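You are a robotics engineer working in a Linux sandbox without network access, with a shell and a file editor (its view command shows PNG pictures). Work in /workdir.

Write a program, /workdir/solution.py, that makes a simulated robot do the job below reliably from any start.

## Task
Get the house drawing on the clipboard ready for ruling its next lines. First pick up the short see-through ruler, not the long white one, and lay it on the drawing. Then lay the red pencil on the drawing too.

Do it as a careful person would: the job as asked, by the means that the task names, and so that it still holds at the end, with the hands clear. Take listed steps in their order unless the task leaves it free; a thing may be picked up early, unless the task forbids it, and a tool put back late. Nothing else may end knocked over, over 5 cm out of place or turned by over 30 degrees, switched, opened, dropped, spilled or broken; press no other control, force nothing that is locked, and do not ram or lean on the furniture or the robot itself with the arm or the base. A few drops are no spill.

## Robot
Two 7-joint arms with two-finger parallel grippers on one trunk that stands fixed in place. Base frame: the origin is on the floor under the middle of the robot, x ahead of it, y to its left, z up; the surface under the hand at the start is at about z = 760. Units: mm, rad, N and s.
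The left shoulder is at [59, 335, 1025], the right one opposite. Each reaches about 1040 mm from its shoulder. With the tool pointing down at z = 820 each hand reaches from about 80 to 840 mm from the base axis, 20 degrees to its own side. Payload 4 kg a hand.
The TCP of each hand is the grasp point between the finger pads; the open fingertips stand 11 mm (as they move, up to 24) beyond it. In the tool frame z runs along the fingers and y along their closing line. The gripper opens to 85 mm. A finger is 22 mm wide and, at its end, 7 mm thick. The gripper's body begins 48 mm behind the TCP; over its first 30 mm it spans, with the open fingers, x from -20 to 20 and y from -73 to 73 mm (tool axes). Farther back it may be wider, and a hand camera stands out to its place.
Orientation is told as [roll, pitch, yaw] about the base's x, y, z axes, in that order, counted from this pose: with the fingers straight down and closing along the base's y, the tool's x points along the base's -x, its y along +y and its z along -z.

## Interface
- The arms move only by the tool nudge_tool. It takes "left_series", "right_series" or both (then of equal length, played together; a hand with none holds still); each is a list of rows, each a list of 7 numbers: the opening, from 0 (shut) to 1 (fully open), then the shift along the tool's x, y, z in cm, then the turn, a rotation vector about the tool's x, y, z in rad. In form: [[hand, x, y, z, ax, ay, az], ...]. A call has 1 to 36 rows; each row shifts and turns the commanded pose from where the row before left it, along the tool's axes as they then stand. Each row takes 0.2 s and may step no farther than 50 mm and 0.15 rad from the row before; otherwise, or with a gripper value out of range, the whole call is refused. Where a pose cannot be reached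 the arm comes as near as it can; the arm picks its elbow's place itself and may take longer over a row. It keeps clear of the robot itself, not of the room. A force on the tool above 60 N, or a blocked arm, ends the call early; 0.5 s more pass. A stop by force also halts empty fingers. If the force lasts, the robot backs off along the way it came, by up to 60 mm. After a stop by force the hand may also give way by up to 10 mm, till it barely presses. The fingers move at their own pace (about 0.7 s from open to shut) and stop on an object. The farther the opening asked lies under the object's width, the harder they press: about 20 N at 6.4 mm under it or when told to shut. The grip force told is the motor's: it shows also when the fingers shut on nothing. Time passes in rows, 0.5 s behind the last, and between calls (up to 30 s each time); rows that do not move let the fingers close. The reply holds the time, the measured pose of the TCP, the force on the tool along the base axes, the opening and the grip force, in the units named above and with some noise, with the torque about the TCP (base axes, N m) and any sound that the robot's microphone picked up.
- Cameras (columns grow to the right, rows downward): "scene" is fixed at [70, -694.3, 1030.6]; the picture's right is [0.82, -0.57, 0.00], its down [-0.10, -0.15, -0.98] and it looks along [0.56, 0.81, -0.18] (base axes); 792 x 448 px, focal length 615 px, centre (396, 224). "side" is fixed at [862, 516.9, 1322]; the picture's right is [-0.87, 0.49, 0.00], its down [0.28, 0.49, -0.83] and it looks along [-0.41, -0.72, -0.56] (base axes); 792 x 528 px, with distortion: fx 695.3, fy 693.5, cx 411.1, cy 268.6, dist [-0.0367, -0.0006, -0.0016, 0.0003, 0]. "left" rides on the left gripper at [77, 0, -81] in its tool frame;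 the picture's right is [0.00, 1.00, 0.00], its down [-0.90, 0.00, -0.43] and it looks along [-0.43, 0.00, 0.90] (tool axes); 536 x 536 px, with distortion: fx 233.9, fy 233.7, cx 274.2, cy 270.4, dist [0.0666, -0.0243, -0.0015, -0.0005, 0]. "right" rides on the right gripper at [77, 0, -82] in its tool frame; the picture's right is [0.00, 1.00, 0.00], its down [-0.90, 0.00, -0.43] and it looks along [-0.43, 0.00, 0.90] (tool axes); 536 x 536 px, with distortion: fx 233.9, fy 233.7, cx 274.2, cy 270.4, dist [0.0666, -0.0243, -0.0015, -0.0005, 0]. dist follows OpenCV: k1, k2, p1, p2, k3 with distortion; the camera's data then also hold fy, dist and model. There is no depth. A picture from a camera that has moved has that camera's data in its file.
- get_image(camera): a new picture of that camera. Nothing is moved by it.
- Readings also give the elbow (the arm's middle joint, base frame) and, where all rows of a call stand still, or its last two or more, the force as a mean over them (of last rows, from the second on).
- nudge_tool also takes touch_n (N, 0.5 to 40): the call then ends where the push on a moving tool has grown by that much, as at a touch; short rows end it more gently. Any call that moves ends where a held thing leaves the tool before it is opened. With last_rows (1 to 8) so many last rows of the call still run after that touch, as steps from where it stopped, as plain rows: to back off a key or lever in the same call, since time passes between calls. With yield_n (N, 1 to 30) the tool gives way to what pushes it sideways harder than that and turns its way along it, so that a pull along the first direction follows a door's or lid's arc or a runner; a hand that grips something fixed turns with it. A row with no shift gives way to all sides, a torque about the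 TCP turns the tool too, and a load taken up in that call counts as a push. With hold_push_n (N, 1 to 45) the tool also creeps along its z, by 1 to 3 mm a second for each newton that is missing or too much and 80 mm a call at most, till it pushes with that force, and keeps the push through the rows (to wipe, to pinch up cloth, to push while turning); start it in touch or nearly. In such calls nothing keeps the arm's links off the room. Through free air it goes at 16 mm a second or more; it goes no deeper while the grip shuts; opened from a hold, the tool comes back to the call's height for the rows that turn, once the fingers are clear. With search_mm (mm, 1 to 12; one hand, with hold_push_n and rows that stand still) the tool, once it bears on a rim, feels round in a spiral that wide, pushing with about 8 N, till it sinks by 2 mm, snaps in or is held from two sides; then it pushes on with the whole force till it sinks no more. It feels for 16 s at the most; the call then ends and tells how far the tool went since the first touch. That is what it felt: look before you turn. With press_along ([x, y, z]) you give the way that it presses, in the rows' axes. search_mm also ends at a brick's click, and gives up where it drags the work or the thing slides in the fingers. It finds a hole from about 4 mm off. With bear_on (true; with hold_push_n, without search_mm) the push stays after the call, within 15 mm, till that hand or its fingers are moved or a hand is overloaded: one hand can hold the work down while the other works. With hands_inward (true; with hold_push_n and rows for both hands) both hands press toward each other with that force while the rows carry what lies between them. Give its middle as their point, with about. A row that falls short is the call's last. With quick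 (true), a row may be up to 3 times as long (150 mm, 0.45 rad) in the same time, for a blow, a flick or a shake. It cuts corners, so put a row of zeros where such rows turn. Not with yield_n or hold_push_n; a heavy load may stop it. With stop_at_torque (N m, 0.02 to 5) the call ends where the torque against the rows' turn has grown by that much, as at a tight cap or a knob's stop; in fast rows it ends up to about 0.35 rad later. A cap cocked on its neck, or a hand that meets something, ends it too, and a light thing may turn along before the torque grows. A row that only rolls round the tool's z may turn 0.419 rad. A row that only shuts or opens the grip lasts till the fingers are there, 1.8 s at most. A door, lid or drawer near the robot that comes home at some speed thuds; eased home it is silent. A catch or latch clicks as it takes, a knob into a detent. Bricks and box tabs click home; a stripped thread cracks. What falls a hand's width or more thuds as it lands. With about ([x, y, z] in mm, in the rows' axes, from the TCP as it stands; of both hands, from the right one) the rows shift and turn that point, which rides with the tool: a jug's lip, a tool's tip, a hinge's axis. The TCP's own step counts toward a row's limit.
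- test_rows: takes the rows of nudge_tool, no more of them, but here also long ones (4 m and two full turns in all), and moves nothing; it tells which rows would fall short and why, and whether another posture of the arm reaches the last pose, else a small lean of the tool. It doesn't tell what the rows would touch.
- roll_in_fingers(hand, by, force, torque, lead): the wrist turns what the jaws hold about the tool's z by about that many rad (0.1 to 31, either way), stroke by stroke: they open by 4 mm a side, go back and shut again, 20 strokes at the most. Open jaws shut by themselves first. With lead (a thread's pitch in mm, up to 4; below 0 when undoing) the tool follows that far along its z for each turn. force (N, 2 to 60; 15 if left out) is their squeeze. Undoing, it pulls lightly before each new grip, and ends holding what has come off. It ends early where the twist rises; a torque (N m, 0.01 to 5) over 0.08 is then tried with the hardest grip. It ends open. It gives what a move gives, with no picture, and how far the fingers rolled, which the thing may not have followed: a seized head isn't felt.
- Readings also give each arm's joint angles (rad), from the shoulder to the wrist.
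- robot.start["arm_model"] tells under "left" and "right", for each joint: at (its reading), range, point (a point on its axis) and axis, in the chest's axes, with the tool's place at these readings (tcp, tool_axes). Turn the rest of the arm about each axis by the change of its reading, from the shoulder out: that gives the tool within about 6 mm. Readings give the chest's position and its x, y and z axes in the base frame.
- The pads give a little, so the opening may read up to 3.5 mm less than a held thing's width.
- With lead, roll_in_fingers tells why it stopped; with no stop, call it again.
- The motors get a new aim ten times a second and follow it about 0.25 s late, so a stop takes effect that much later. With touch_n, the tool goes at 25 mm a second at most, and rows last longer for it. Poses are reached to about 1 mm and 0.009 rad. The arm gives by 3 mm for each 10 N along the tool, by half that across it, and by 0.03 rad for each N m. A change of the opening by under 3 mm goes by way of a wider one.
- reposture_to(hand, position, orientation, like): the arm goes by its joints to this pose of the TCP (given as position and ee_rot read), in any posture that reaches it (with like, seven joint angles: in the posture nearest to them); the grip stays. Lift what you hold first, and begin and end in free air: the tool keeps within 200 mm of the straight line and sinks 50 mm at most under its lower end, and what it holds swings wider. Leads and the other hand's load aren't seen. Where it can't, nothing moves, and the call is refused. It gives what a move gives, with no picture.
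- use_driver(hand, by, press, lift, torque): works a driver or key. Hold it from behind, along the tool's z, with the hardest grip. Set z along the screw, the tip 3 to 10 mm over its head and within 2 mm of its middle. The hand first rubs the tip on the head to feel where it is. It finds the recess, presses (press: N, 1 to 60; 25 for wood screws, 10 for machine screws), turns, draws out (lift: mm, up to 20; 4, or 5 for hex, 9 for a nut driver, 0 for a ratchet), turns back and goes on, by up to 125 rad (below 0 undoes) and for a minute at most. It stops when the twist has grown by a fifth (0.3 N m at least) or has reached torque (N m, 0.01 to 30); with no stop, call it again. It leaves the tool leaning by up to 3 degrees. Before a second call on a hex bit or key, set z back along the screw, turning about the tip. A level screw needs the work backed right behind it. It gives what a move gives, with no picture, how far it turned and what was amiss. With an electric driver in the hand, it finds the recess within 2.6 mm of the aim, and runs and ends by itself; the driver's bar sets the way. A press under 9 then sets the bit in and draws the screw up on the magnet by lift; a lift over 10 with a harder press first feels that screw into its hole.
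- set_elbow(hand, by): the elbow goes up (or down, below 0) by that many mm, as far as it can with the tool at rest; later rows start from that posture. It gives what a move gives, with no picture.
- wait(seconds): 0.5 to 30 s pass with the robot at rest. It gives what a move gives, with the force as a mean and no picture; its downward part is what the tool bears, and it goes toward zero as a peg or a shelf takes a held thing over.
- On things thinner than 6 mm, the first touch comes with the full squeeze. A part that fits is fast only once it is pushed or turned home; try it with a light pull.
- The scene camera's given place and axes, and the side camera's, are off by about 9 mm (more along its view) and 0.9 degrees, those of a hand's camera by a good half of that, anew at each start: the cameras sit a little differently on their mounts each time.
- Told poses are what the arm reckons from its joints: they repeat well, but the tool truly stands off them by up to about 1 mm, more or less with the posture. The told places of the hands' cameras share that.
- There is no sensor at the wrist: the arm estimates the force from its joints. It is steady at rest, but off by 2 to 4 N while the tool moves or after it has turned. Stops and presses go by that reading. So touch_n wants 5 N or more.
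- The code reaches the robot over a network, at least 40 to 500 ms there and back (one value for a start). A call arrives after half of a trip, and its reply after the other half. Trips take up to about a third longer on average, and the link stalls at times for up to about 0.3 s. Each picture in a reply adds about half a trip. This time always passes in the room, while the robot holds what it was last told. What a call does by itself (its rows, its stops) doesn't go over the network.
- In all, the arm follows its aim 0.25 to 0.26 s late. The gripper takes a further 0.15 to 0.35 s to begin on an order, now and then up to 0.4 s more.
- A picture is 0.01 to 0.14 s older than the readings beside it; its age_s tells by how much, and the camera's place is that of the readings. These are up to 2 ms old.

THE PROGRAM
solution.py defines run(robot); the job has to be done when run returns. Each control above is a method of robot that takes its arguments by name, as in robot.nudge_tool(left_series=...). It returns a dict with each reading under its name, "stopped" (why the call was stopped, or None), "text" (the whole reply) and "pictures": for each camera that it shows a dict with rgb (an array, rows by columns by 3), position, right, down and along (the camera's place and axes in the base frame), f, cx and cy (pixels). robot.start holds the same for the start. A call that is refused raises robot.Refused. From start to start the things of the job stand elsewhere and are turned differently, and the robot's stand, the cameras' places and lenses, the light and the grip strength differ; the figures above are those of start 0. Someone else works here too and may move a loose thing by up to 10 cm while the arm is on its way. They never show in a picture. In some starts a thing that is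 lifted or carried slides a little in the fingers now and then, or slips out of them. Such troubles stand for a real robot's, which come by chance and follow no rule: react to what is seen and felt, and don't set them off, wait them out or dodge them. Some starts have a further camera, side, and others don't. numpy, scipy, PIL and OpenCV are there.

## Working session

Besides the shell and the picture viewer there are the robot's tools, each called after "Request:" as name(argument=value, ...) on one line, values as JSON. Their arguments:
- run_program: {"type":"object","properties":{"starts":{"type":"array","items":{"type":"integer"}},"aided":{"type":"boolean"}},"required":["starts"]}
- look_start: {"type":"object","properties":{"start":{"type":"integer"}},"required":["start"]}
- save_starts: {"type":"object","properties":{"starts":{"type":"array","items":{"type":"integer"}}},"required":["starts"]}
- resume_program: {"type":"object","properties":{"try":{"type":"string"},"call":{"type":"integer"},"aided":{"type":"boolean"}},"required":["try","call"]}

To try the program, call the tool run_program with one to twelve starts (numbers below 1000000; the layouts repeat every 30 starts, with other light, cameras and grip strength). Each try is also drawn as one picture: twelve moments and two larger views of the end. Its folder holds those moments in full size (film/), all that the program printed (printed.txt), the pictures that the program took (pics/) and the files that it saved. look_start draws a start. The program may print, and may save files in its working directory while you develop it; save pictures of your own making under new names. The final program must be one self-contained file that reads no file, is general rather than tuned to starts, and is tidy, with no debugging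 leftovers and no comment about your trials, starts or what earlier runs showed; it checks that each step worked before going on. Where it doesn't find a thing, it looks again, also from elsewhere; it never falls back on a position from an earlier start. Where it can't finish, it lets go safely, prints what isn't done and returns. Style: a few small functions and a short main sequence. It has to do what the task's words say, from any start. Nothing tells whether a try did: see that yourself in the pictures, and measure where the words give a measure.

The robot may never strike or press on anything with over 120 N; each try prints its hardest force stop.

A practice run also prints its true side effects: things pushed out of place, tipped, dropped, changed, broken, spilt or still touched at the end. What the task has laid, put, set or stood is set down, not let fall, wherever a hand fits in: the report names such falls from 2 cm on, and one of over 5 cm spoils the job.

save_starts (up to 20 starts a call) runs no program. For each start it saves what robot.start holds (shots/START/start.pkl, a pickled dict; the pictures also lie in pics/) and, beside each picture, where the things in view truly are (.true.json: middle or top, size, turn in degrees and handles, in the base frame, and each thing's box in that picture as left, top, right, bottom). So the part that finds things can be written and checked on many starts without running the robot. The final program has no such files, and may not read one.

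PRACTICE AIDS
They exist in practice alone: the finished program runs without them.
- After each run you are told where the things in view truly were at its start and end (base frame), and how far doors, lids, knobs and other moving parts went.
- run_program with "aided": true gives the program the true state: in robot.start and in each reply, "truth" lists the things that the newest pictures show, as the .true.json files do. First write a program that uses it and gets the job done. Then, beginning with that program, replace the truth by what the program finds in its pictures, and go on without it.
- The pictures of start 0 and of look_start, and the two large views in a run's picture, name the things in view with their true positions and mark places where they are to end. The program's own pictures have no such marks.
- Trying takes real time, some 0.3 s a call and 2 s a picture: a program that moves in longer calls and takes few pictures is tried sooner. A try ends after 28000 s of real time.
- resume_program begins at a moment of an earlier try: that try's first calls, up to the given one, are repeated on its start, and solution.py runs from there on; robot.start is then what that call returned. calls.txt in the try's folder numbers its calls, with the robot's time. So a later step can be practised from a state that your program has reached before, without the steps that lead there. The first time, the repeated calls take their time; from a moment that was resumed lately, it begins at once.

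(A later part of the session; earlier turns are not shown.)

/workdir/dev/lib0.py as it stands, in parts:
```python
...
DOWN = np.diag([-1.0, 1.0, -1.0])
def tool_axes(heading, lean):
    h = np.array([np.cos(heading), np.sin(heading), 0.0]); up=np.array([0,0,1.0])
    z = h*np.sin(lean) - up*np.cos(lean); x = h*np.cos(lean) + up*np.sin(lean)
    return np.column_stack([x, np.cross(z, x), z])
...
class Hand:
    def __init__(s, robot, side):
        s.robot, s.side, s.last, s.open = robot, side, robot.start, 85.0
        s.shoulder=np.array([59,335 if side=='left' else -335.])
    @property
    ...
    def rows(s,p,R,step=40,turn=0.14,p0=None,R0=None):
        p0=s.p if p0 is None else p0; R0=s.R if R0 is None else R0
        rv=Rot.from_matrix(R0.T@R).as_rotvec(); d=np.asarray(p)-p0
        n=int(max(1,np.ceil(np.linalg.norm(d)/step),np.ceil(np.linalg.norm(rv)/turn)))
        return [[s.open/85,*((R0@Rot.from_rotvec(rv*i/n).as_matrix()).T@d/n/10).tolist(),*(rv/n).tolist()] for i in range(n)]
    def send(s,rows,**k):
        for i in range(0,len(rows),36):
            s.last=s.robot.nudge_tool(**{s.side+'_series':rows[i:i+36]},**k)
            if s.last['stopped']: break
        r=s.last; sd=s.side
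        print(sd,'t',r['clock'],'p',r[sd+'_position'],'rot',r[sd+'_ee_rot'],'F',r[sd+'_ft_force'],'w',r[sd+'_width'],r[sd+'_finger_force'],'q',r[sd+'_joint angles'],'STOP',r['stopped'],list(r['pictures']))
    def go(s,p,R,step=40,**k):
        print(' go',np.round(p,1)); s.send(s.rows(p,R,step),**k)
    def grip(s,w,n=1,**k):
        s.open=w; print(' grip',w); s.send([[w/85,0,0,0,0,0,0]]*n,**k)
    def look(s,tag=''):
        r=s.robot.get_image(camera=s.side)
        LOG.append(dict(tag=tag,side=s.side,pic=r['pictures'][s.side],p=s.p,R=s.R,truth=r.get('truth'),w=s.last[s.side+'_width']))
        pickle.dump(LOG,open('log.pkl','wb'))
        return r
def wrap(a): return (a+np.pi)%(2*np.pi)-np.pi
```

View /workdir/dev/o.png

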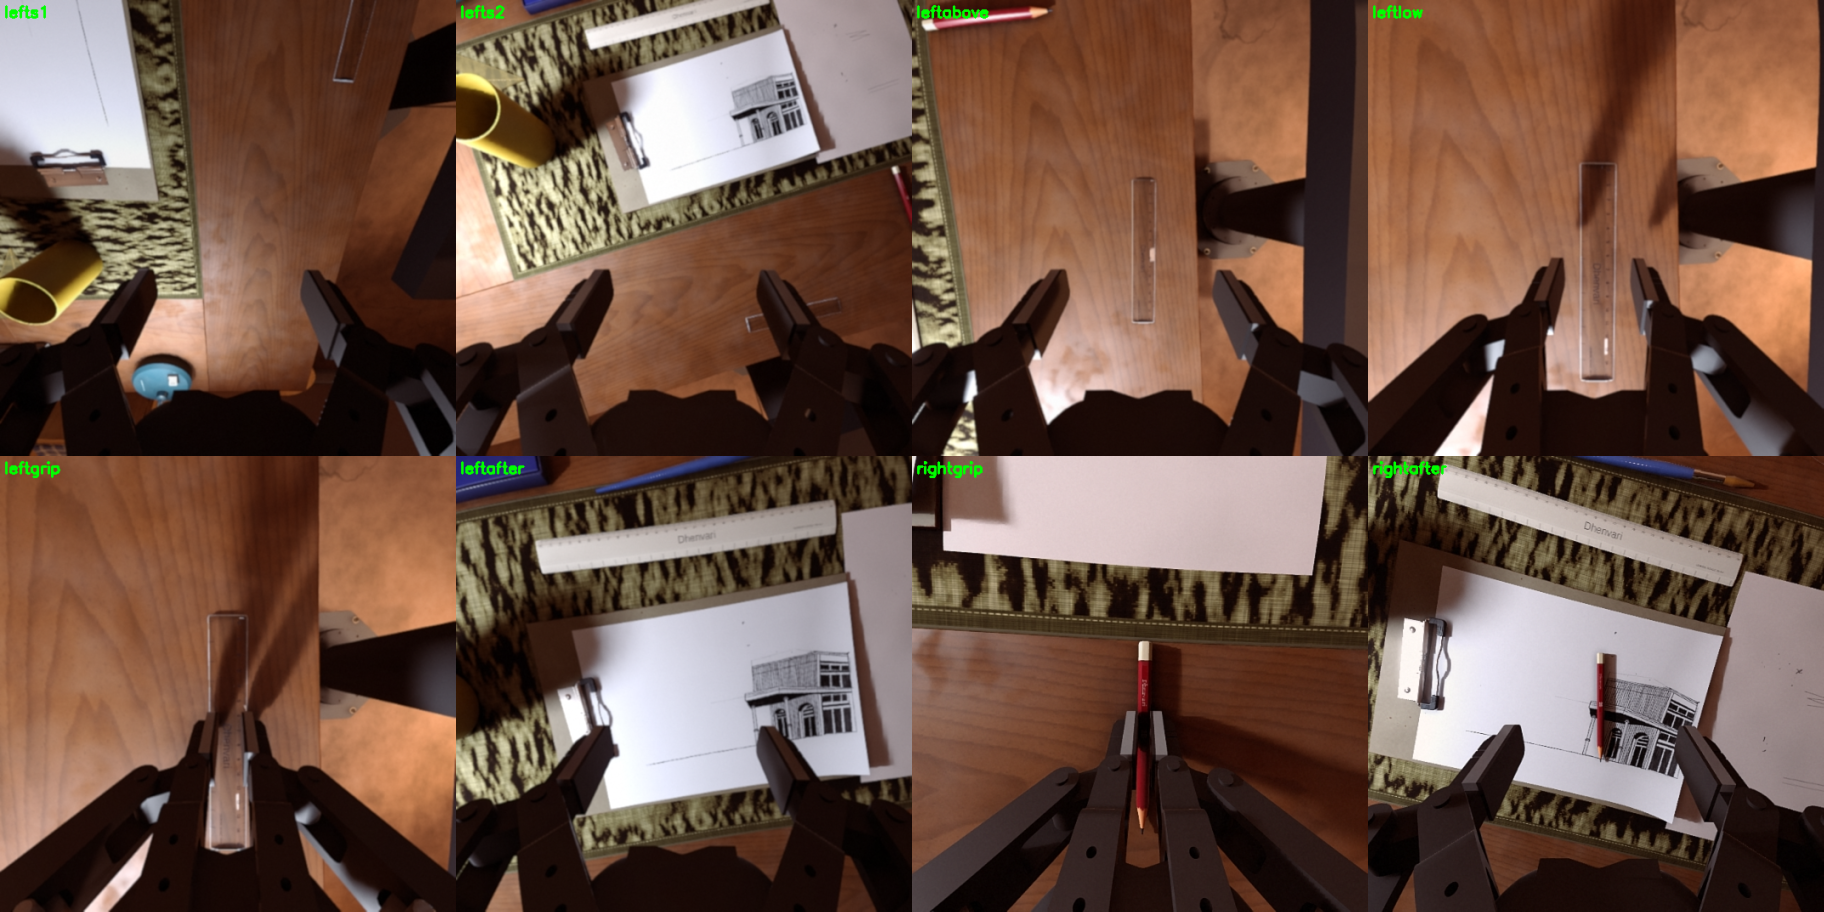

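```bash
cd /workdir; python3 - <<'E'
s=open('dev/lib0.py').read()
s=s.replace("s.shoulder=np.array([59,335 if side=='left' else -335.])","s.shoulder=np.array([59,335 if side=='left' else -335.]); s.aim=(s.p,s.R)")
s=s.replace("p0=s.p if p0 is None else p0; R0=s.R if R0 is None else R0","p0=s.aim[0] if p0 is None else p0; R0=s.aim[1] if R0 is None else R0")
s=s.replace("print(' go',np.round(p,1)); s.send(s.rows(p,R,step),**k)","""print(' go',np.round(p,1)); s.send(s.rows(p,R,step),**k); p=np.asarray(p,float)
        st=s.last['stopped']
        if not st: s.aim=(p,R)
        elif 'line' in st:
            d=p-s.aim[0]; d/=np.linalg.norm(d); s.aim=(s.aim[0]+d*((s.p-s.aim[0])@d),R)""")
s=s.replace("r=s.last; sd=s.side","r=s.last; sd=s.side\n        if r['stopped'] and 'measured one' in r['stopped']: s.aim=(s.p,s.R)")
s=s.replace("'q',r[sd+'_joint angles'],'STOP',r['stopped'],list(r['pictures']))","'STOP',str(r['stopped'])[:70])")
open('dev/lib0.py','w').write(s)
E
cat dev/lib0.py > solution.py; cat >> solution.py <<'E'
def run(robot):
    T={t['name']:t for t in robot.start['truth']}
    H=Hand(robot,'left'); name='short ruler'
    H.go([540,230,980],tool_axes(-np.pi/2,0.0))
    def tr(tag):
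        T.update({t['name']:t for t in H.look(tag)['truth']}); print('   TRUTH',tag,{k:T[name][k] for k in('centre','yaw','tilt','foot_top_z')})
    corner=np.array([-11,0,23.])
    at=lambda xy,z,R: np.array([*xy,z])-R@corner
    for lean,ws,pre,kw in ((0,[21.5,18],0,{}),(0.35,[26,22.9,19.5],0,{}),(0.35,[21.5,18],2,{}),(0.2,[21.5,18],0,{}),(0.35,[21.5,18],0,dict(hold_push_n=5)),(0,[10],0,{})):
        print('=====',lean,ws,pre,kw)
        t=T[name]; xy=np.array(t['centre'][:2]); a=np.radians(t['yaw'])
        rad=np.arctan2(*(xy-H.shoulder)[::-1])
        if abs(wrap(a-rad))>np.pi/2: a=wrap(a+np.pi)
        R=tool_axes(a,lean)
        H.open=36; H.go(at(xy,790,R),R); H.go(at(xy,765,R),R,step=10)
        H.go(at(xy,755,R),R,step=0.7,touch_n=5)
        if pre: H.go(H.aim[0]-[0,0,pre],R)
        for w in ws: H.grip(w,1,**kw)
        H.go(at(xy,775,R),R,step=4); tr('lift')
        H.go(at(xy,755,R),R,step=1.0,touch_n=5)
        H.grip(36); H.go(at(xy,790,R),R,step=10); tr('after')
E
```

```text
(no output)
```

Request:
run_program(starts=[0], aided=true)

```text
start 0: the program ran to its end; ended at 109 s after 68 calls; force stops 0; side effects: none; picture: runs/004_start0/film.png
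truly, at the start (base frame, mm): short ruler middle [400.0, 17.0, 761.0], turned -94.0 degrees; house drawing middle [760.0, 50.0, 764.0], its own corners [[655.0, 198.0, 763.0], [655.0, -97.0, 776.0], [865.0, -99.0, 765.0], [865.0, 198.0, 763.0]], 100% lying open; two B pencil middle [532.0, -217.0, 764.0], turned -178.0 degrees; wire clip middle [765.0, 188.0, 766.0], turned to 0.4 degrees (shut -1.0, open 75.0); instrument drawer middle [547.0, 50.0, 659.0], slid to 0.0 (shut 0.0, open 320.0); clipboard middle [764.0, 73.0, 764.0], turned -90.0 degrees; eraser middle [670.0, -390.0, 766.0], turned -20.0 degrees; pencil pot middle [807.0, 357.0, 810.0], turned -90.0 degrees; hard pencil middle [700.0, -450.0, 764.0], turned -8.0 degrees; scrap paper sheet middle [785.0, -206.0, 760.0], its own corners [[637.0, -99.0, 760.0], [635.0, -309.0, 760.0], [932.0, -312.0, 760.0], [934.0, -102.0, 760.0]], 100% lying open; pencil drawer middle [547.0, 457.0, 659.0], slid to 0.0 (shut 0.0, open 320.0); soft pencil middle [695.0, -485.0, 764.0], turned 3.0 degrees
truly, at the end (base frame, mm): short ruler middle [407.0, 15.0, 761.0], turned -94.0 degrees; house drawing middle [760.0, 50.0, 764.0], its own corners [[655.0, 198.0, 763.0], [655.0, -97.0, 776.0], [865.0, -99.0, 765.0], [865.0, 198.0, 763.0]], 100% lying open; two B pencil middle [532.0, -217.0, 764.0], turned -178.0 degrees; instrument drawer middle [547.0, 50.0, 659.0], slid to 0.0 (shut 0.0, open 320.0); eraser middle [670.0, -390.0, 766.0], turned -20.0 degrees; clipboard middle [764.0, 73.0, 764.0], turned -90.0 degrees; wire clip middle [765.0, 188.0, 766.0], turned to 0.4 degrees (shut -1.0, open 75.0); hard pencil middle [700.0, -450.0, 764.0], turned -8.0 degrees; scrap paper sheet middle [785.0, -206.0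, 760.0], its own corners [[637.0, -99.0, 760.0], [635.0, -309.0, 760.0], [932.0, -312.0, 760.0], [934.0, -102.0, 760.0]], 100% lying open; soft pencil middle [695.0, -485.0, 764.0], turned 3.0 degrees
truly, parts that move: wire clip turns from -1 (shut) to 75 (open) degrees: 0.4 at the start, 0.4 to 0.4 on the way, 0.4 at the end; instrument drawer slides from 0 (shut) to 320 (open) mm: 0 at the start, 0 to 0 on the way, 0 at the end; pencil drawer slides from 0 (shut) to 320 (open) mm: 0 at the start, 0 to 0 on the way, 0 at the end
5.0] rot [-0.002, 0.352, 1.501] F [0.3, 0.2, 0.8] w 36.7 0.4 STOP stopped in row 13 (left hand): the force on the tool changed by as muc
 grip 21.5
left t 84.7 p [405.1, 13.8, 785.9] rot [0.0, 0.351, 1.501] F [-1.7, 2.3, 6.0] w 23.8 4.8 STOP None
 grip 18
left t 86.0 p [405.3, 13.3, 786.5] rot [-0.002, 0.351, 1.499] F [-1.0, 0.6, 6.8] w 17.6 3.2 STOP None
 go [404.8  13.6 800.4]
left t 87.3 p [405.8, 13.4, 789.8] rot [0.0, 0.351, 1.501] F [1.7, -1.1, -1.5] w 15.8 0.1 STOP stopped in row 4 (left hand): the held thing left the tool; the comman
   TRUTH lift {'centre': [406.0, 16.0, 761.0], 'yaw': -94.0, 'tilt': 0, 'foot_top_z': [760.0, 762.0]}
 go [404.8  13.6 780.4]
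left t 89.2 p [405.6, 13.4, 787.1] rot [0.0, 0.351, 1.501] F [-0.9, 0.8, 1.6] w 18.0 0.1 STOP stopped in row 4 (left hand): the force on the tool changed by as much
 grip 36
left t 90.5 p [405.6, 13.4, 787.1] rot [0.0, 0.351, 1.501] F [-0.7, 0.3, 1.2] w 36.0 0.1 STOP None
 go [404.8  13.6 815.4]
left t 91.8 p [404.9, 13.9, 816.0] rot [-0.002, 0.351, 1.501] F [-0.4, 0.6, 1.1] w 36.0 0.1 STOP None
   TRUTH after {'centre': [406.0, 16.0, 761.0], 'yaw': -94.0, 'tilt': 0, 'foot_top_z': [760.0, 762.0]}
===== 0 [10] 0 {}
 go [405.2   5.  813. ]
left t 93.6 p [405.0, 5.2, 812.8] rot [-0.004, 0.002, 1.503] F [0.1, 0.5, 2.3] w 36.0 0.1 STOP None
 go [405.2   5.  788. ]
left t 94.9 p [405.0, 4.5, 788.1] rot [-0.004, 0.002, 1.503] F [0.7, 0.4, 1.8] w 36.0 0.1 STOP None
 go [405.2   5.  778. ]
left t 98.0 p [405.0, 4.7, 782.6] rot [-0.004, 0.0, 1.503] F [-0.8, -0.4, 0.7] w 36.0 0.0 STOP stopped in row 12 (left hand): the force on the tool changed by as muc
 grip 10
left t 100.0 p [406.0, 3.8, 785.4] rot [-0.004, 0.0, 1.503] F [0.7, 0.4, 6.0] w 6.8 1.3 STOP None
 go [405.2   5.  798. ]
left t 102.0 p [404.5, 4.7, 797.9] rot [0.001, -0.004, 1.503] F [-0.4, 1.2, -1.0] w 10.1 0.1 STOP None
   TRUTH lift {'centre': [407.0, 15.0, 761.0], 'yaw': -94.0, 'tilt': 0, 'foot_top_z': [760.0, 762.0]}
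 go [405.2   5.  778. ]
left t 105.8 p [405.3, 4.7, 785.5] rot [0.001, -0.004, 1.503] F [0.5, -1.1, 1.5] w 10.1 0.1 STOP stopped in row 14 (left hand): the force on the tool changed by as muc
 grip 36
left t 107.3 p [405.3, 4.7, 785.5] rot [0.001, -0.004, 1.503] F [0.0, -1.2, 1.1] w 36.0 0.2 STOP None
 go [405.2   5.  813. ]
left t 108.6 p [405.2, 5.8, 813.1] rot [0.001, -0.004, 1.503] F [-0.5, 0.4, 0.8] w 36.0 0.0 STOP None
   TRUTH after {'centre': [407.0, 15.0, 761.0], 'yaw': -94.0, 'tilt': 0, 'foot_top_z': [760.0, 762.0]}
```

```bash
cd /workdir; cat $(ls -d runs/* | tail -1)/printed.txt | cut -c1-200
```

```text
 go [540 230 980]
left t 3.1 p [540.1, 230.6, 979.5] rot [0.004, 0.0, 1.569] F [-1.0, 0.4, -3.0] w 85.3 0.1 STOP None
===== 0 [21.5, 18] 0 {}
 go [399.2   6.  813. ]
left t 5.6 p [399.5, 6.6, 812.7] rot [0.0, -0.002, 1.499] F [-1.0, 0.2, -2.0] w 36.0 0.2 STOP None
 go [399.2   6.  788. ]
left t 6.9 p [398.7, 6.4, 787.6] rot [0.002, 0.0, 1.501] F [-2.2, 1.7, -1.0] w 36.0 0.0 STOP None
 go [399.2   6.  778. ]
left t 10.2 p [398.9, 6.3, 782.6] rot [0.002, 0.0, 1.501] F [1.0, -0.3, -0.4] w 36.0 0.0 STOP stopped in row 13 (left hand): the force on the tool changed by as muc
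 grip 21.5
left t 11.5 p [399.4, 6.2, 784.0] rot [0.0, 0.0, 1.501] F [1.6, -1.0, 1.9] w 22.3 2.9 STOP None
 grip 18
left t 12.9 p [399.2, 6.0, 785.0] rot [-0.003, 0.0, 1.501] F [1.3, -0.8, 0.2] w 18.0 0.0 STOP stopped in row 1 (left hand): the held thing left the tool; the comman
 go [399.2   6.  798. ]
left t 14.5 p [400.0, 5.7, 798.3] rot [-0.003, 0.0, 1.501] F [1.0, -1.8, -1.3] w 18.0 0.0 STOP None
   TRUTH lift {'centre': [401.0, 16.0, 761.0], 'yaw': -94.0, 'tilt': 0, 'foot_top_z': [760.0, 762.0]}
 go [399.2   6.  778. ]
left t 18.6 p [400.0, 5.8, 784.9] rot [-0.003, 0.0, 1.501] F [-0.6, 1.8, 1.6] w 18.0 0.1 STOP stopped in row 16 (left hand): the force on the tool changed by as muc
 grip 36
left t 19.9 p [400.0, 5.8, 784.9] rot [-0.003, 0.0, 1.501] F [-0.3, 1.6, 1.0] w 36.0 0.0 STOP None
 go [399.2   6.  813. ]
left t 21.2 p [399.3, 5.9, 813.6] rot [-0.003, 0.002, 1.501] F [0.5, 0.5, -0.5] w 36.0 0.0 STOP None
   TRUTH after {'centre': [401.0, 17.0, 761.0], 'yaw': -94.0, 'tilt': 0, 'foot_top_z': [760.0, 762.0]}
===== 0.35 [26, 22.9, 19.5] 0 {}
 go [400.8  14.6 815.4]
left t 22.8 p [401.1, 14.9, 815.0] rot [-0.003, 0.347, 1.497] F [-0.7, 1.2, 0.0] w 36.0 0.1 STOP None
 go [400.8  14.6 790.4]
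left t 24.1 p [400.8, 14.8, 790.3] rot [-0.002, 0.349, 1.499] F [2.1, 0.9, 2.0] w 36.0 0.1 STOP None
 go [400.8  14.6 780.4]
left t 27.4 p [401.4, 14.3, 785.1] rot [-0.002, 0.349, 1.499] F [-3.0, 1.3, -0.5] w 36.0 0.4 STOP stopped in row 13 (left hand): the force on the tool changed by as muc
 grip 26
left t 28.7 p [401.0, 14.6, 785.9] rot [0.0, 0.349, 1.499] F [-3.3, 1.2, 1.3] w 26.3 1.1 STOP None
 grip 22.9
left t 31.1 p [401.9, 15.3, 786.5] rot [0.0, 0.35, 1.501] F [-2.4, 0.2, -1.1] w 22.7 0.4 STOP stopped in row 1 (left hand): the held thing left the tool; the comman
 grip 19.5
left t 32.6 p [401.5, 14.4, 787.3] rot [0.0, 0.35, 1.501] F [-2.0, -0.3, -1.3] w 17.6 0.1 STOP None
 go [400.8  14.6 800.4]
left t 34.1 p [400.5, 14.0, 801.3] rot [0.0, 0.349, 1.501] F [-2.0, 1.5, -0.8] w 19.4 0.1 STOP None
   TRUTH lift {'centre': [402.0, 16.0, 761.0], 'yaw': -94.0, 'tilt': 0, 'foot_top_z': [760.0, 762.0]}
 go [400.8  14.6 780.4]
left t 39.0 p [400.5, 13.7, 787.0] rot [0.0, 0.349, 1.501] F [-0.3, -0.7, 0.6] w 19.4 0.0 STOP stopped in row 19 (left hand): the force on the tool changed by as muc
 grip 36
left t 40.3 p [400.5, 13.8, 787.0] rot [0.0, 0.349, 1.501] F [0.3, -0.7, -0.2] w 35.6 0.0 STOP None
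 go [400.8  14.6 815.4]
left t 41.6 p [400.5, 13.6, 815.7] rot [-0.002, 0.349, 1.501] F [0.3, -0.8, 0.5] w 35.6 0.1 STOP None
   TRUTH after {'centre': [402.0, 16.0, 761.0], 'yaw': -94.0, 'tilt': 0, 'foot_top_z': [760.0, 762.0]}
===== 0.35 [21.5, 18] 2 {}
 go [401.8  13.6 815.4]
left t 42.8 p [401.6, 12.9, 815.1] rot [0.0, 0.349, 1.501] F [-1.0, -0.4, 0.5] w 35.6 0.1 STOP None
 go [401.8  13.6 790.4]
left t 44.1 p [400.8, 12.8, 789.6] rot [0.0, 0.349, 1.501] F [0.2, -0.7, 0.4] w 35.6 0.0 STOP None
 go [401.8  13.6 780.4]
left t 47.3 p [401.5, 13.1, 785.0] rot [0.0, 0.349, 1.501] F [-0.7, 0.5, 0.8] w 35.6 0.5 STOP stopped in row 12 (left hand): the force on the tool changed by as muc
 go [401.8  13.6 783. ]
left t 48.2 p [401.6, 13.0, 785.0] rot [0.0, 0.349, 1.501] F [-1.6, 0.7, 4.2] w 36.0 0.6 STOP None
 grip 21.5
left t 49.7 p [401.4, 12.6, 785.9] rot [0.0, 0.349, 1.5] F [-2.3, -0.4, 7.0] w 23.8 4.9 STOP None
 grip 18
left t 51.2 p [401.8, 12.7, 787.4] rot [0.002, 0.348, 1.499] F [-1.2, -0.3, 0.3] w 16.9 0.0 STOP stopped in row 1 (left hand): the held thing left the tool; the comman
 go [401.8  13.6 800.4]
left t 52.8 p [402.3, 13.4, 799.4] rot [-0.007, 0.351, 1.496] F [-1.2, -0.8, -0.2] w 18.0 0.1 STOP None
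   TRUTH lift {'centre': [402.0, 16.0, 761.0], 'yaw': -94.0, 'tilt': 0, 'foot_top_z': [760.0, 762.0]}
 go [401.8  13.6 780.4]
left t 57.2 p [402.3, 13.2, 787.1] rot [-0.005, 0.351, 1.496] F [0.0, 0.7, 1.6] w 18.0 0.0 STOP stopped in row 17 (left hand): the force on the tool changed by as muc
 grip 36
left t 58.5 p [402.3, 13.2, 787.1] rot [-0.005, 0.351, 1.496] F [-0.2, 0.9, 0.1] w 36.0 0.1 STOP None
 go [401.8  13.6 815.4]
left t 59.8 p [401.9, 13.4, 815.6] rot [-0.007, 0.351, 1.496] F [0.4, 0.7, 1.0] w 36.0 0.1 STOP None
   TRUTH after {'centre': [402.0, 16.0, 761.0], 'yaw': -94.0, 'tilt': 0, 'foot_top_z': [760.0, 762.0]}
===== 0.2 [21.5, 18] 0 {}
 go [401.6   9.8 814.7]
left t 61.2 p [402.2, 9.1, 815.1] rot [-0.005, 0.202, 1.503] F [1.6, 0.6, 1.0] w 36.0 0.1 STOP None
 go [401.6   9.8 789.7]
left t 62.5 p [401.2, 9.6, 788.9] rot [-0.005, 0.201, 1.503] F [0.0, 0.2, 0.1] w 36.0 0.0 STOP None
 go [401.6   9.8 779.7]
left t 65.4 p [401.6, 9.7, 784.4] rot [-0.003, 0.201, 1.503] F [1.4, 1.1, 1.4] w 36.0 0.2 STOP stopped in row 11 (left hand): the force on the tool changed by as muc
 grip 21.5
left t 66.7 p [401.6, 9.3, 785.4] rot [-0.005, 0.199, 1.503] F [0.5, 2.4, 3.1] w 23.0 3.8 STOP None
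 grip 18
left t 68.1 p [402.5, 8.7, 786.2] rot [-0.005, 0.199, 1.503] F [1.2, 0.0, 0.6] w 25.6 1.6 STOP stopped in row 1 (left hand): the held thing left the tool; the comman
 go [401.6   9.8 799.7]
left t 69.6 p [402.0, 10.1, 800.4] rot [-0.007, 0.199, 1.502] F [-0.5, 0.3, 0.1] w 17.6 0.0 STOP None
   TRUTH lift {'centre': [405.0, 16.0, 761.0], 'yaw': -94.0, 'tilt': 0, 'foot_top_z': [760.0, 762.0]}
 go [401.6   9.8 779.7]
left t 74.2 p [402.2, 10.1, 786.6] rot [-0.007, 0.199, 1.502] F [2.4, 1.2, 1.4] w 17.6 0.0 STOP stopped in row 18 (left hand): the force on the tool changed by as muc
 grip 36
left t 75.7 p [402.2, 10.1, 786.6] rot [-0.007, 0.199, 1.502] F [2.4, 0.7, 0.0] w 36.4 0.1 STOP None
 go [401.6   9.8 814.7]
left t 77.0 p [401.8, 9.9, 815.0] rot [-0.007, 0.199, 1.502] F [-0.8, -0.3, -1.0] w 36.7 0.0 STOP None
   TRUTH after {'centre': [405.0, 16.0, 761.0], 'yaw': -94.0, 'tilt': 0, 'foot_top_z': [760.0, 762.0]}
===== 0.35 [21.5, 18] 0 {'hold_push_n': 5}
 go [404.8  13.6 815.4]
left t 78.4 p [405.0, 13.2, 815.5] rot [-0.005, 0.353, 1.499] F [0.4, 0.5, 0.2] w 36.7 0.1 STOP None
 go [404.8  13.6 790.4]
left t 79.7 p [404.6, 13.8, 790.2] rot [-0.002, 0.352, 1.501] F [0.3, 0.6, 0.7] w 36.7 0.0 STOP None
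 go [404.8  13.6 780.4]
left t 83.0 p [405.2, 13.9, 785.0] rot [-0.002, 0.352, 1.501] F [0.3, 0.2, 0.8] w 36.7 0.4 STOP stopped in row 13 (left hand): the force on the tool changed by as muc
 grip 21.5
left t 84.7 p [405.1, 13.8, 785.9] rot [0.0, 0.351, 1.501] F [-1.7, 2.3, 6.0] w 23.8 4.8 STOP None
 grip 18
left t 86.0 p [405.3, 13.3, 786.5] rot [-0.002, 0.351, 1.499] F [-1.0, 0.6, 6.8] w 17.6 3.2 STOP None
 go [404.8  13.6 800.4]
left t 87.3 p [405.8, 13.4, 789.8] rot [0.0, 0.351, 1.501] F [1.7, -1.1, -1.5] w 15.8 0.1 STOP stopped in row 4 (left hand): the held thing left the tool; the comman
   TRUTH lift {'centre': [406.0, 16.0, 761.0], 'yaw': -94.0, 'tilt': 0, 'foot_top_z': [760.0, 762.0]}
 go [404.8  13.6 780.4]
left t 89.2 p [405.6, 13.4, 787.1] rot [0.0, 0.351, 1.501] F [-0.9, 0.8, 1.6] w 18.0 0.1 STOP stopped in row 4 (left hand): the force on the tool changed by as much
 grip 36
left t 90.5 p [405.6, 13.4, 787.1] rot [0.0, 0.351, 1.501] F [-0.7, 0.3, 1.2] w 36.0 0.1 STOP None
 go [404.8  13.6 815.4]
left t 91.8 p [404.9, 13.9, 816.0] rot [-0.002, 0.351, 1.501] F [-0.4, 0.6, 1.1] w 36.0 0.1 STOP None
   TRUTH after {'centre': [406.0, 16.0, 761.0], 'yaw': -94.0, 'tilt': 0, 'foot_top_z': [760.0, 762.0]}
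===== 0 [10] 0 {}
 go [405.2   5.  813. ]
left t 93.6 p [405.0, 5.2, 812.8] rot [-0.004, 0.002, 1.503] F [0.1, 0.5, 2.3] w 36.0 0.1 STOP None
 go [405.2   5.  788. ]
left t 94.9 p [405.0, 4.5, 788.1] rot [-0.004, 0.002, 1.503] F [0.7, 0.4, 1.8] w 36.0 0.1 STOP None
 go [405.2   5.  778. ]
left t 98.0 p [405.0, 4.7, 782.6] rot [-0.004, 0.0, 1.503] F [-0.8, -0.4, 0.7] w 36.0 0.0 STOP stopped in row 12 (left hand): the force on the tool changed by as muc
 grip 10
left t 100.0 p [406.0, 3.8, 785.4] rot [-0.004, 0.0, 1.503] F [0.7, 0.4, 6.0] w 6.8 1.3 STOP None
 go [405.2   5.  798. ]
left t 102.0 p [404.5, 4.7, 797.9] rot [0.001, -0.004, 1.503] F [-0.4, 1.2, -1.0] w 10.1 0.1 STOP None
   TRUTH lift {'centre': [407.0, 15.0, 761.0], 'yaw': -94.0, 'tilt': 0, 'foot_top_z': [760.0, 762.0]}
 go [405.2   5.  778. ]
left t 105.8 p [405.3, 4.7, 785.5] rot [0.001, -0.004, 1.503] F [0.5, -1.1, 1.5] w 10.1 0.1 STOP stopped in row 14 (left hand): the force on the tool changed by as muc
 grip 36
left t 107.3 p [405.3, 4.7, 785.5] rot [0.001, -0.004, 1.503] F [0.0, -1.2, 1.1] w 36.0 0.2 STOP None
 go [405.2   5.  813. ]
left t 108.6 p [405.2, 5.8, 813.1] rot [0.001, -0.004, 1.503] F [-0.5, 0.4, 0.8] w 36.0 0.0 STOP None
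   TRUTH after {'centre': [407.0, 15.0, 761.0], 'yaw': -94.0, 'tilt': 0, 'foot_top_z': [760.0, 762.0]}
```

```bash
cd /workdir; python3 - <<'E'
s=open('dev/lib0.py').read()
s=s.replace("print(' go',np.round(p,1)); ","").replace("print(' grip',w); ","")
s=s.replace("        print(sd,'t'","    def say(s,tag):\n        r=s.last; sd=s.side\n        print('  ',tag,'t'")
open('dev/lib0.py','w').write(s)
E
cat dev/lib0.py > solution.py; cat >> solution.py <<'E'
def run(robot):
    T={t['name']:t for t in robot.start['truth']}
    H=Hand(robot,'left'); name='short ruler'
    H.go([540,230,980],tool_axes(-np.pi/2,0.0))
    def tr(tag):
        T.update({t['name']:t for t in H.look(tag)['truth']}); print('   TRUTH',tag,[T[name][k] for k in('centre','yaw','tilt','foot_top_z')])
    corner=np.array([-11,0,23.])
    at=lambda xy,z,R: np.array([*xy,z])-R@corner
    was=0
    for flip,lean,w,pre in ((0,0,24.2,1),(0,0,23.3,1),(0,0,22,2),(0,0,18,5),(0,0.35,24.2,1),(0,0.35,23.3,1),(0,0.35,22,2),(0,0.35,18,5),(1,0,23.3,1),(1,0,18,0),(1,0.35,23.3,1),(1,0.35,18,0)):
        print('=====',flip,lean,w,pre)
        t=T[name]; xy=np.array(t['centre'][:2]); a=np.radians(t['yaw'])
        rad=np.arctan2(*(xy-H.shoulder)[::-1])
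        if abs(wrap(a-rad))>np.pi/2: a=wrap(a+np.pi)
        if flip:
            a=wrap(a+np.pi)
            if not was:
                Hand(robot,'right').go([400,-450,1000],DOWN)
                H.go([450,100,900],tool_axes(0,0)); was=1
        R=tool_axes(a,lean)
        H.open=33; H.go(at(xy,775,R),R); H.go(at(xy,764,R),R,step=10)
        H.go(at(xy,755,R),R,step=0.7,touch_n=5); H.say('touch')
        if pre: H.go(H.aim[0]-[0,0,pre],R); H.say('pre')
        H.grip(w); H.say('grip')
        H.go(at(xy,772,R),R,step=3); H.say('lift'); tr('lift')
        if T[name]['centre'][2]>762:
            H.go(at(xy,755,R),R,step=1.0,touch_n=5); H.say('down')
            H.grip(33); H.go(at(xy,775,R),R,step=10); tr('after')
E
```

```text
(no output)
```

Request:
run_program(starts=[0], aided=true)

```text
start 0: the program ran to its end; ended at 144 s after 97 calls; force stops 0; side effects: none; picture: runs/005_start0/film.png
truly, at the start (base frame, mm): short ruler middle [400.0, 17.0, 761.0], turned -94.0 degrees; house drawing middle [760.0, 50.0, 764.0], its own corners [[655.0, 198.0, 763.0], [655.0, -97.0, 776.0], [865.0, -99.0, 765.0], [865.0, 198.0, 763.0]], 100% lying open; two B pencil middle [532.0, -217.0, 764.0], turned -178.0 degrees; wire clip middle [765.0, 188.0, 766.0], turned to 0.4 degrees (shut -1.0, open 75.0); instrument drawer middle [547.0, 50.0, 659.0], slid to 0.0 (shut 0.0, open 320.0); clipboard middle [764.0, 73.0, 764.0], turned -90.0 degrees; eraser middle [670.0, -390.0, 766.0], turned -20.0 degrees; pencil pot middle [807.0, 357.0, 810.0], turned -90.0 degrees; hard pencil middle [700.0, -450.0, 764.0], turned -8.0 degrees; scrap paper sheet middle [785.0, -206.0, 760.0], its own corners [[637.0, -99.0, 760.0], [635.0,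 -309.0, 760.0], [932.0, -312.0, 760.0], [934.0, -102.0, 760.0]], 100% lying open; pencil drawer middle [547.0, 457.0, 659.0], slid to 0.0 (shut 0.0, open 320.0); soft pencil middle [695.0, -485.0, 764.0], turned 3.0 degrees
truly, at the end (base frame, mm): short ruler middle [474.0, 56.0, 761.0], turned -94.0 degrees; house drawing middle [760.0, 50.0, 764.0], its own corners [[655.0, 198.0, 763.0], [655.0, -97.0, 776.0], [865.0, -99.0, 765.0], [865.0, 198.0, 763.0]], 100% lying open; two B pencil middle [532.0, -217.0, 764.0], turned -178.0 degrees; instrument drawer middle [547.0, 50.0, 659.0], slid to 0.0 (shut 0.0, open 320.0); clipboard middle [764.0, 73.0, 764.0], turned -90.0 degrees; wire clip middle [765.0, 188.0, 766.0], turned to 0.4 degrees (shut -1.0, open 75.0); eraser middle [670.0, -390.0, 766.0], turned -20.0 degrees; soft pencil middle [695.0, -485.0, 764.0], turned 3.0 degrees; hard pencil middle [700.0, -450.0, 764.0], turned -8.0 degrees; scrap paper sheet middle [785.0, -206.0, 760.0], its own corners [[637.0, -99.0, 760.0], [635.0, -309.0, 760.0], [932.0, -312.0, 760.0], [934.0, -102.0, 760.0]], 100% lying open; pencil drawer middle [547.0, 457.0, 659.0], slid to 0.0 (shut 0.0, open 320.0); pencil pot middle [807.0, 357.0, 810.0], turned -90.0 degrees
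truly, parts that move: wire clip turns from -1 (shut) to 75 (open) degrees: 0.4 at the start, 0.4 to 0.4 on the way, 0.4 at the end; instrument drawer slides from 0 (shut) to 320 (open) mm: 0 at the start, 0 to 0 on the way, 0 at the end; pencil drawer slides from 0 (shut) to 320 (open) mm: 0 at the start, 0 to 0 on the way, 0 at the end
0.5, -1.7] w 18.0 0.1 STOP stopped in row 4 (left hand): the held thing left the tool; the comman
   TRUTH lift [[405.0, 17.0, 761.0], -94.0, 0, [760.0, 762.0]]
===== 1 0 23.3 1
   touch t 107.4 p [406.0, 27.9, 783.2] rot [0.0, 0.0, -1.641] F [-1.3, 0.7, 0.2] w 32.8 0.1 STOP stopped in row 9 (left hand): the force on the tool changed by as much
   pre t 108.3 p [406.1, 27.9, 783.2] rot [0.0, 0.0, -1.641] F [-1.3, 1.9, 1.9] w 32.8 0.3 STOP None
   grip t 109.6 p [405.9, 27.6, 783.8] rot [0.0, 0.0, -1.641] F [-2.1, 0.4, 3.6] w 23.8 1.3 STOP None
   lift t 111.3 p [406.5, 28.2, 794.8] rot [0.0, 0.0, -1.641] F [-0.5, 1.1, -0.8] w 22.7 0.0 STOP None
   TRUTH lift [[469.0, 55.0, 761.0], -94.0, 0, [760.0, 762.0]]
===== 1 0 18 0
   touch t 116.7 p [469.9, 65.9, 783.1] rot [0.0, 0.0, -1.642] F [-0.2, 1.3, 1.3] w 32.8 0.0 STOP stopped in row 10 (left hand): the force on the tool changed by as muc
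   grip t 118.2 p [470.3, 65.6, 784.4] rot [0.0, 0.0, -1.641] F [0.9, 1.3, 3.1] w 18.4 1.1 STOP None
   lift t 119.7 p [470.0, 65.5, 795.0] rot [0.0, 0.0, -1.642] F [-0.2, -0.2, 0.4] w 18.0 0.0 STOP None
   TRUTH lift [[470.0, 55.0, 761.0], -94.0, 0, [760.0, 762.0]]
===== 1 0.35 23.3 1
   touch t 125.1 p [470.4, 57.7, 785.6] rot [0.004, 0.351, -1.639] F [1.6, 0.3, 1.5] w 33.1 0.1 STOP stopped in row 9 (left hand): the force on the tool changed by as much
   pre t 126.0 p [470.5, 57.8, 785.5] rot [0.004, 0.351, -1.639] F [1.3, 0.3, 3.4] w 33.1 0.4 STOP None
   grip t 127.3 p [469.6, 57.3, 785.9] rot [0.0, 0.349, -1.641] F [-1.2, 0.3, 5.1] w 24.1 1.7 STOP None
   lift t 129.1 p [470.0, 58.3, 797.2] rot [0.002, 0.351, -1.639] F [0.3, 1.1, 0.8] w 24.1 1.2 STOP None
   TRUTH lift [[470.0, 56.0, 772.0], -94.0, 0, [771.0, 773.0]]
   down t 133.2 p [470.5, 58.8, 786.1] rot [0.002, 0.351, -1.639] F [-0.4, -0.7, 1.6] w 24.1 1.3 STOP stopped in row 16 (left hand): the force on the tool changed by as muc
   TRUTH after [[471.0, 56.0, 761.0], -94.0, 0, [760.0, 762.0]]
===== 1 0.35 18 0
   touch t 140.5 p [471.6, 59.8, 785.5] rot [0.0, 0.351, -1.641] F [0.6, 0.8, 0.7] w 32.8 0.5 STOP stopped in row 9 (left hand): the force on the tool changed by as much
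   grip t 142.5 p [471.5, 59.2, 787.0] rot [0.003, 0.349, -1.639] F [0.5, 0.9, -1.4] w 32.0 0.1 STOP stopped in row 1 (left hand): the held thing left the tool; the comman
   lift t 144.1 p [471.1, 58.4, 797.7] rot [0.003, 0.347, -1.639] F [0.5, 0.2, 0.6] w 18.0 0.0 STOP None
   TRUTH lift [[474.0, 56.0, 761.0], -94.0, 0, [760.0, 762.0]]
```

```bash
cd /workdir; cat $(ls -d runs/* | tail -1)/printed.txt | cut -c1-150 | head -66
```

```text
===== 0 0 24.2 1
   touch t 9.9 p [399.5, 5.9, 783.0] rot [-0.004, -0.002, 1.503] F [0.2, 0.1, 0.6] w 33.1 0.2 STOP stopped in row 12 (left hand): the force on the too
   pre t 10.8 p [399.7, 5.7, 783.0] rot [-0.004, -0.002, 1.503] F [1.3, -0.4, 1.4] w 33.1 0.4 STOP None
   grip t 12.1 p [398.1, 5.8, 783.4] rot [0.0, -0.002, 1.503] F [0.0, -0.3, 5.0] w 24.8 1.2 STOP None
   lift t 13.8 p [400.1, 6.1, 794.9] rot [-0.003, -0.002, 1.503] F [1.0, 0.1, -0.5] w 24.5 0.1 STOP None
   TRUTH lift [[400.0, 17.0, 761.0], -94.0, 0, [760.0, 762.0]]
===== 0 0 23.3 1
   touch t 19.3 p [399.7, 6.3, 782.8] rot [-0.002, -0.002, 1.503] F [-0.5, 0.6, 1.3] w 33.5 0.2 STOP stopped in row 10 (left hand): the force on the t
   pre t 20.2 p [399.9, 6.1, 782.8] rot [-0.003, -0.002, 1.503] F [-0.8, 0.8, 3.0] w 33.5 0.2 STOP None
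   grip t 22.3 p [399.3, 5.8, 784.6] rot [-0.003, 0.0, 1.503] F [-0.6, 0.1, 1.3] w 23.0 0.0 STOP stopped in row 1 (left hand): the held thing left the
   lift t 23.8 p [399.6, 5.7, 795.6] rot [-0.003, 0.0, 1.503] F [0.6, 0.8, -0.1] w 23.0 0.1 STOP None
   TRUTH lift [[403.0, 17.0, 761.0], -94.0, 0, [760.0, 762.0]]
===== 0 0 22 2
   touch t 29.8 p [403.1, 6.3, 782.8] rot [-0.002, 0.0, 1.503] F [0.7, 0.0, 1.1] w 33.1 0.1 STOP stopped in row 12 (left hand): the force on the tool 
   pre t 30.7 p [403.2, 6.3, 782.7] rot [-0.002, 0.0, 1.503] F [0.1, -0.1, 3.9] w 33.5 1.0 STOP None
   grip t 32.2 p [402.2, 5.6, 783.7] rot [-0.002, 0.0, 1.501] F [-0.9, -0.5, 5.0] w 23.0 3.3 STOP None
   lift t 33.6 p [402.4, 6.5, 785.6] rot [-0.002, 0.0, 1.503] F [2.3, 0.2, 0.6] w 21.6 0.0 STOP stopped in row 4 (left hand): the held thing left the 
   TRUTH lift [[404.0, 17.0, 761.0], -94.0, 0, [760.0, 762.0]]
===== 0 0 18 5
   touch t 39.5 p [403.2, 5.9, 783.0] rot [0.0, 0.0, 1.503] F [0.1, 1.1, 0.8] w 33.5 0.6 STOP stopped in row 11 (left hand): the force on the tool cha
   pre t 40.4 p [403.6, 5.9, 782.9] rot [0.0, 0.0, 1.503] F [-1.7, 3.0, 9.3] w 34.6 2.2 STOP None
   grip t 42.6 p [404.0, 4.6, 784.3] rot [-0.002, 0.0, 1.501] F [-3.5, 0.9, 11.3] w 16.9 0.6 STOP None
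   lift t 44.3 p [403.9, 6.1, 787.5] rot [0.002, -0.001, 1.501] F [0.9, 0.2, -1.3] w 21.2 0.1 STOP stopped in row 5 (left hand): the held thing left t
   TRUTH lift [[405.0, 17.0, 761.0], -94.0, 0, [760.0, 762.0]]
===== 0 0.35 24.2 1
   touch t 50.0 p [405.0, 14.6, 785.5] rot [0.004, 0.344, 1.499] F [-0.6, -0.2, -0.3] w 33.1 0.0 STOP stopped in row 11 (left hand): the force on the 
   pre t 50.9 p [405.0, 14.6, 785.4] rot [0.002, 0.344, 1.499] F [-1.0, 0.0, 1.7] w 33.1 0.1 STOP None
   grip t 52.7 p [404.9, 14.5, 785.9] rot [0.0, 0.344, 1.499] F [-0.4, 0.4, 3.0] w 24.1 0.8 STOP None
   lift t 54.4 p [404.8, 14.6, 796.9] rot [0.002, 0.344, 1.499] F [-0.8, -0.5, -0.2] w 24.1 0.1 STOP None
   TRUTH lift [[405.0, 17.0, 761.0], -94.0, 0, [760.0, 762.0]]
===== 0 0.35 23.3 1
   touch t 60.2 p [404.4, 13.9, 785.2] rot [0.001, 0.342, 1.499] F [0.6, 1.6, -1.0] w 32.8 0.0 STOP stopped in row 10 (left hand): the force on the to
   pre t 61.1 p [404.5, 13.8, 785.2] rot [0.0, 0.344, 1.498] F [0.0, 1.5, 1.2] w 33.1 0.4 STOP None
   grip t 62.7 p [404.4, 13.8, 786.0] rot [0.001, 0.344, 1.498] F [-0.2, 2.0, 2.7] w 24.1 1.9 STOP None
   lift t 64.3 p [404.3, 13.9, 797.5] rot [0.0, 0.344, 1.499] F [0.2, 1.8, -1.7] w 24.1 1.7 STOP None
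   TRUTH lift [[405.0, 18.0, 773.0], -94.0, 0, [772.0, 774.0]]
   down t 68.5 p [404.7, 13.8, 786.0] rot [0.002, 0.344, 1.499] F [-1.3, -0.6, 1.4] w 24.1 1.6 STOP stopped in row 16 (left hand): the force on the to
   TRUTH after [[405.0, 18.0, 761.0], -94.0, 0, [760.0, 762.0]]
===== 0 0.35 22 2
   touch t 76.1 p [404.2, 14.5, 785.4] rot [0.001, 0.342, 1.499] F [-0.4, -0.4, -1.3] w 32.8 0.1 STOP stopped in row 11 (left hand): the force on the 
   pre t 77.0 p [404.3, 14.4, 785.3] rot [0.0, 0.344, 1.498] F [-1.4, -0.1, 2.5] w 32.8 0.3 STOP None
   grip t 78.3 p [404.8, 14.1, 786.0] rot [0.0, 0.353, 1.497] F [-1.3, -1.0, 5.6] w 24.1 3.0 STOP None
   lift t 80.0 p [404.5, 14.8, 797.1] rot [0.002, 0.351, 1.499] F [-1.3, -0.3, -1.3] w 24.1 3.1 STOP None
   TRUTH lift [[405.0, 18.0, 772.0], -94.0, 0, [771.0, 773.0]]
   down t 84.1 p [404.5, 13.9, 786.1] rot [0.002, 0.351, 1.499] F [2.0, 0.5, 0.0] w 24.1 3.0 STOP stopped in row 15 (left hand): the force on the tool
   TRUTH after [[405.0, 17.0, 761.0], -94.0, 0, [760.0, 762.0]]
===== 0 0.35 18 5
   touch t 91.7 p [404.1, 13.0, 785.3] rot [0.002, 0.349, 1.499] F [0.6, -0.8, -0.2] w 33.5 0.1 STOP stopped in row 11 (left hand): the force on the t
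   pre t 92.6 p [404.4, 12.9, 785.2] rot [0.0, 0.351, 1.497] F [-1.4, 0.8, 9.5] w 33.8 0.7 STOP None
   grip t 94.1 p [405.1, 12.2, 786.5] rot [0.0, 0.351, 1.499] F [-1.3, 2.7, 13.8] w 19.1 5.5 STOP None
   lift t 95.6 p [403.9, 12.9, 788.2] rot [0.0, 0.349, 1.499] F [1.3, -0.5, -1.7] w 18.0 0.1 STOP stopped in row 4 (left hand): the held thing left th
   TRUTH lift [[405.0, 17.0, 761.0], -94.0, 0, [760.0, 762.0]]
===== 1 0 23.3 1
   touch t 107.4 p [406.0, 27.9, 783.2] rot [0.0, 0.0, -1.641] F [-1.3, 0.7, 0.2] w 32.8 0.1 STOP stopped in row 9 (left hand): the force on the tool 
   pre t 108.3 p [406.1, 27.9, 783.2] rot [0.0, 0.0, -1.641] F [-1.3, 1.9, 1.9] w 32.8 0.3 STOP None
   grip t 109.6 p [405.9, 27.6, 783.8] rot [0.0, 0.0, -1.641] F [-2.1, 0.4, 3.6] w 23.8 1.3 STOP None
   lift t 111.3 p [406.5, 28.2, 794.8] rot [0.0, 0.0, -1.641] F [-0.5, 1.1, -0.8] w 22.7 0.0 STOP None
   TRUTH lift [[469.0, 55.0, 761.0], -94.0, 0, [760.0, 762.0]]
===== 1 0 18 0
   touch t 116.7 p [469.9, 65.9, 783.1] rot [0.0, 0.0, -1.642] F [-0.2, 1.3, 1.3] w 32.8 0.0 STOP stopped in row 10 (left hand): the force on the tool
   grip t 118.2 p [470.3, 65.6, 784.4] rot [0.0, 0.0, -1.641] F [0.9, 1.3, 3.1] w 18.4 1.1 STOP None
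   lift t 119.7 p [470.0, 65.5, 795.0] rot [0.0, 0.0, -1.642] F [-0.2, -0.2, 0.4] w 18.0 0.0 STOP None
   TRUTH lift [[470.0, 55.0, 761.0], -94.0, 0, [760.0, 762.0]]
===== 1 0.35 23.3 1
   touch t 125.1 p [470.4, 57.7, 785.6] rot [0.004, 0.351, -1.639] F [1.6, 0.3, 1.5] w 33.1 0.1 STOP stopped in row 9 (left hand): the force on the to
   pre t 126.0 p [470.5, 57.8, 785.5] rot [0.004, 0.351, -1.639] F [1.3, 0.3, 3.4] w 33.1 0.4 STOP None
```

```bash
cd /workdir; cat dev/lib0.py > solution.py; cat >> solution.py <<'E'
def run(robot):
    out=open('res.txt','w')
    T={t['name']:t for t in robot.start['truth']}
    H=Hand(robot,'left'); name='short ruler'
    Hand(robot,'right').go([400,-450,1000],DOWN)
    H.go([540,230,980],tool_axes(-np.pi/2,0.0))
    def tr():
        T.update({t['name']:t for t in robot.get_image(camera='left')['truth']}); return [T[name][k] for k in('centre','yaw','tilt','foot_top_z')]
    corner=np.array([-11,0,23.])
    at=lambda xy,z,R: np.array([*xy,z])-R@corner
    wf=lambda: (H.last['left_width'],H.last['left_finger_force'],'X' if H.last['stopped'] else '')
    first=True
    for lean in (0.25,0.45,0.65):
      for w in (23.0,22.0,20.8,19):
       for pre in (0.3,2.5):
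        t=T[name]; xy=np.array(t['centre'][:2]); a=np.radians(t['yaw'])
        rad=np.arctan2(*(xy-H.shoulder)[::-1]) if first else rad
        if abs(wrap(a-rad))>np.pi/2: a=wrap(a+np.pi)
        rad=a
        R=tool_axes(a,lean)
        H.open=33; H.go(at(xy,775,R),R)
        if first:
            tr(); xy=np.array(T[name]['centre'][:2]); H.go(at(xy,775,R),R); first=False
        H.go(at(xy,764,R),R,step=10)
        H.go(at(xy,755,R),R,step=0.7,touch_n=5); z=(H.p+H.R@corner)[2]
        if pre: H.go(H.aim[0]-[0,0,pre],R)
        H.grip(w); g=wf(); roll=H.R[2,1]
        H.go(at(xy,772,R),R,step=3); l=wf(); c=None
        if l[1]>0.6:
            R2=tool_axes(a+0.4,lean)
            H.go(at(xy+[0,-70],775,R2),R2,step=25)
            if not H.last['stopped']: H.go(at(xy,775,R),R,step=25)
            c=wf()
        print(lean,w,pre,'z %.1f roll %.3f'%(z,roll),g,l,c,tr(),file=out,flush=True)
        if c and c[1]>0.6:
            H.go(at(xy,764,R),R,step=10); H.go(at(xy,755,R),R,step=1.0,touch_n=5)
            H.grip(33)
E
```

```text
(no output)
```

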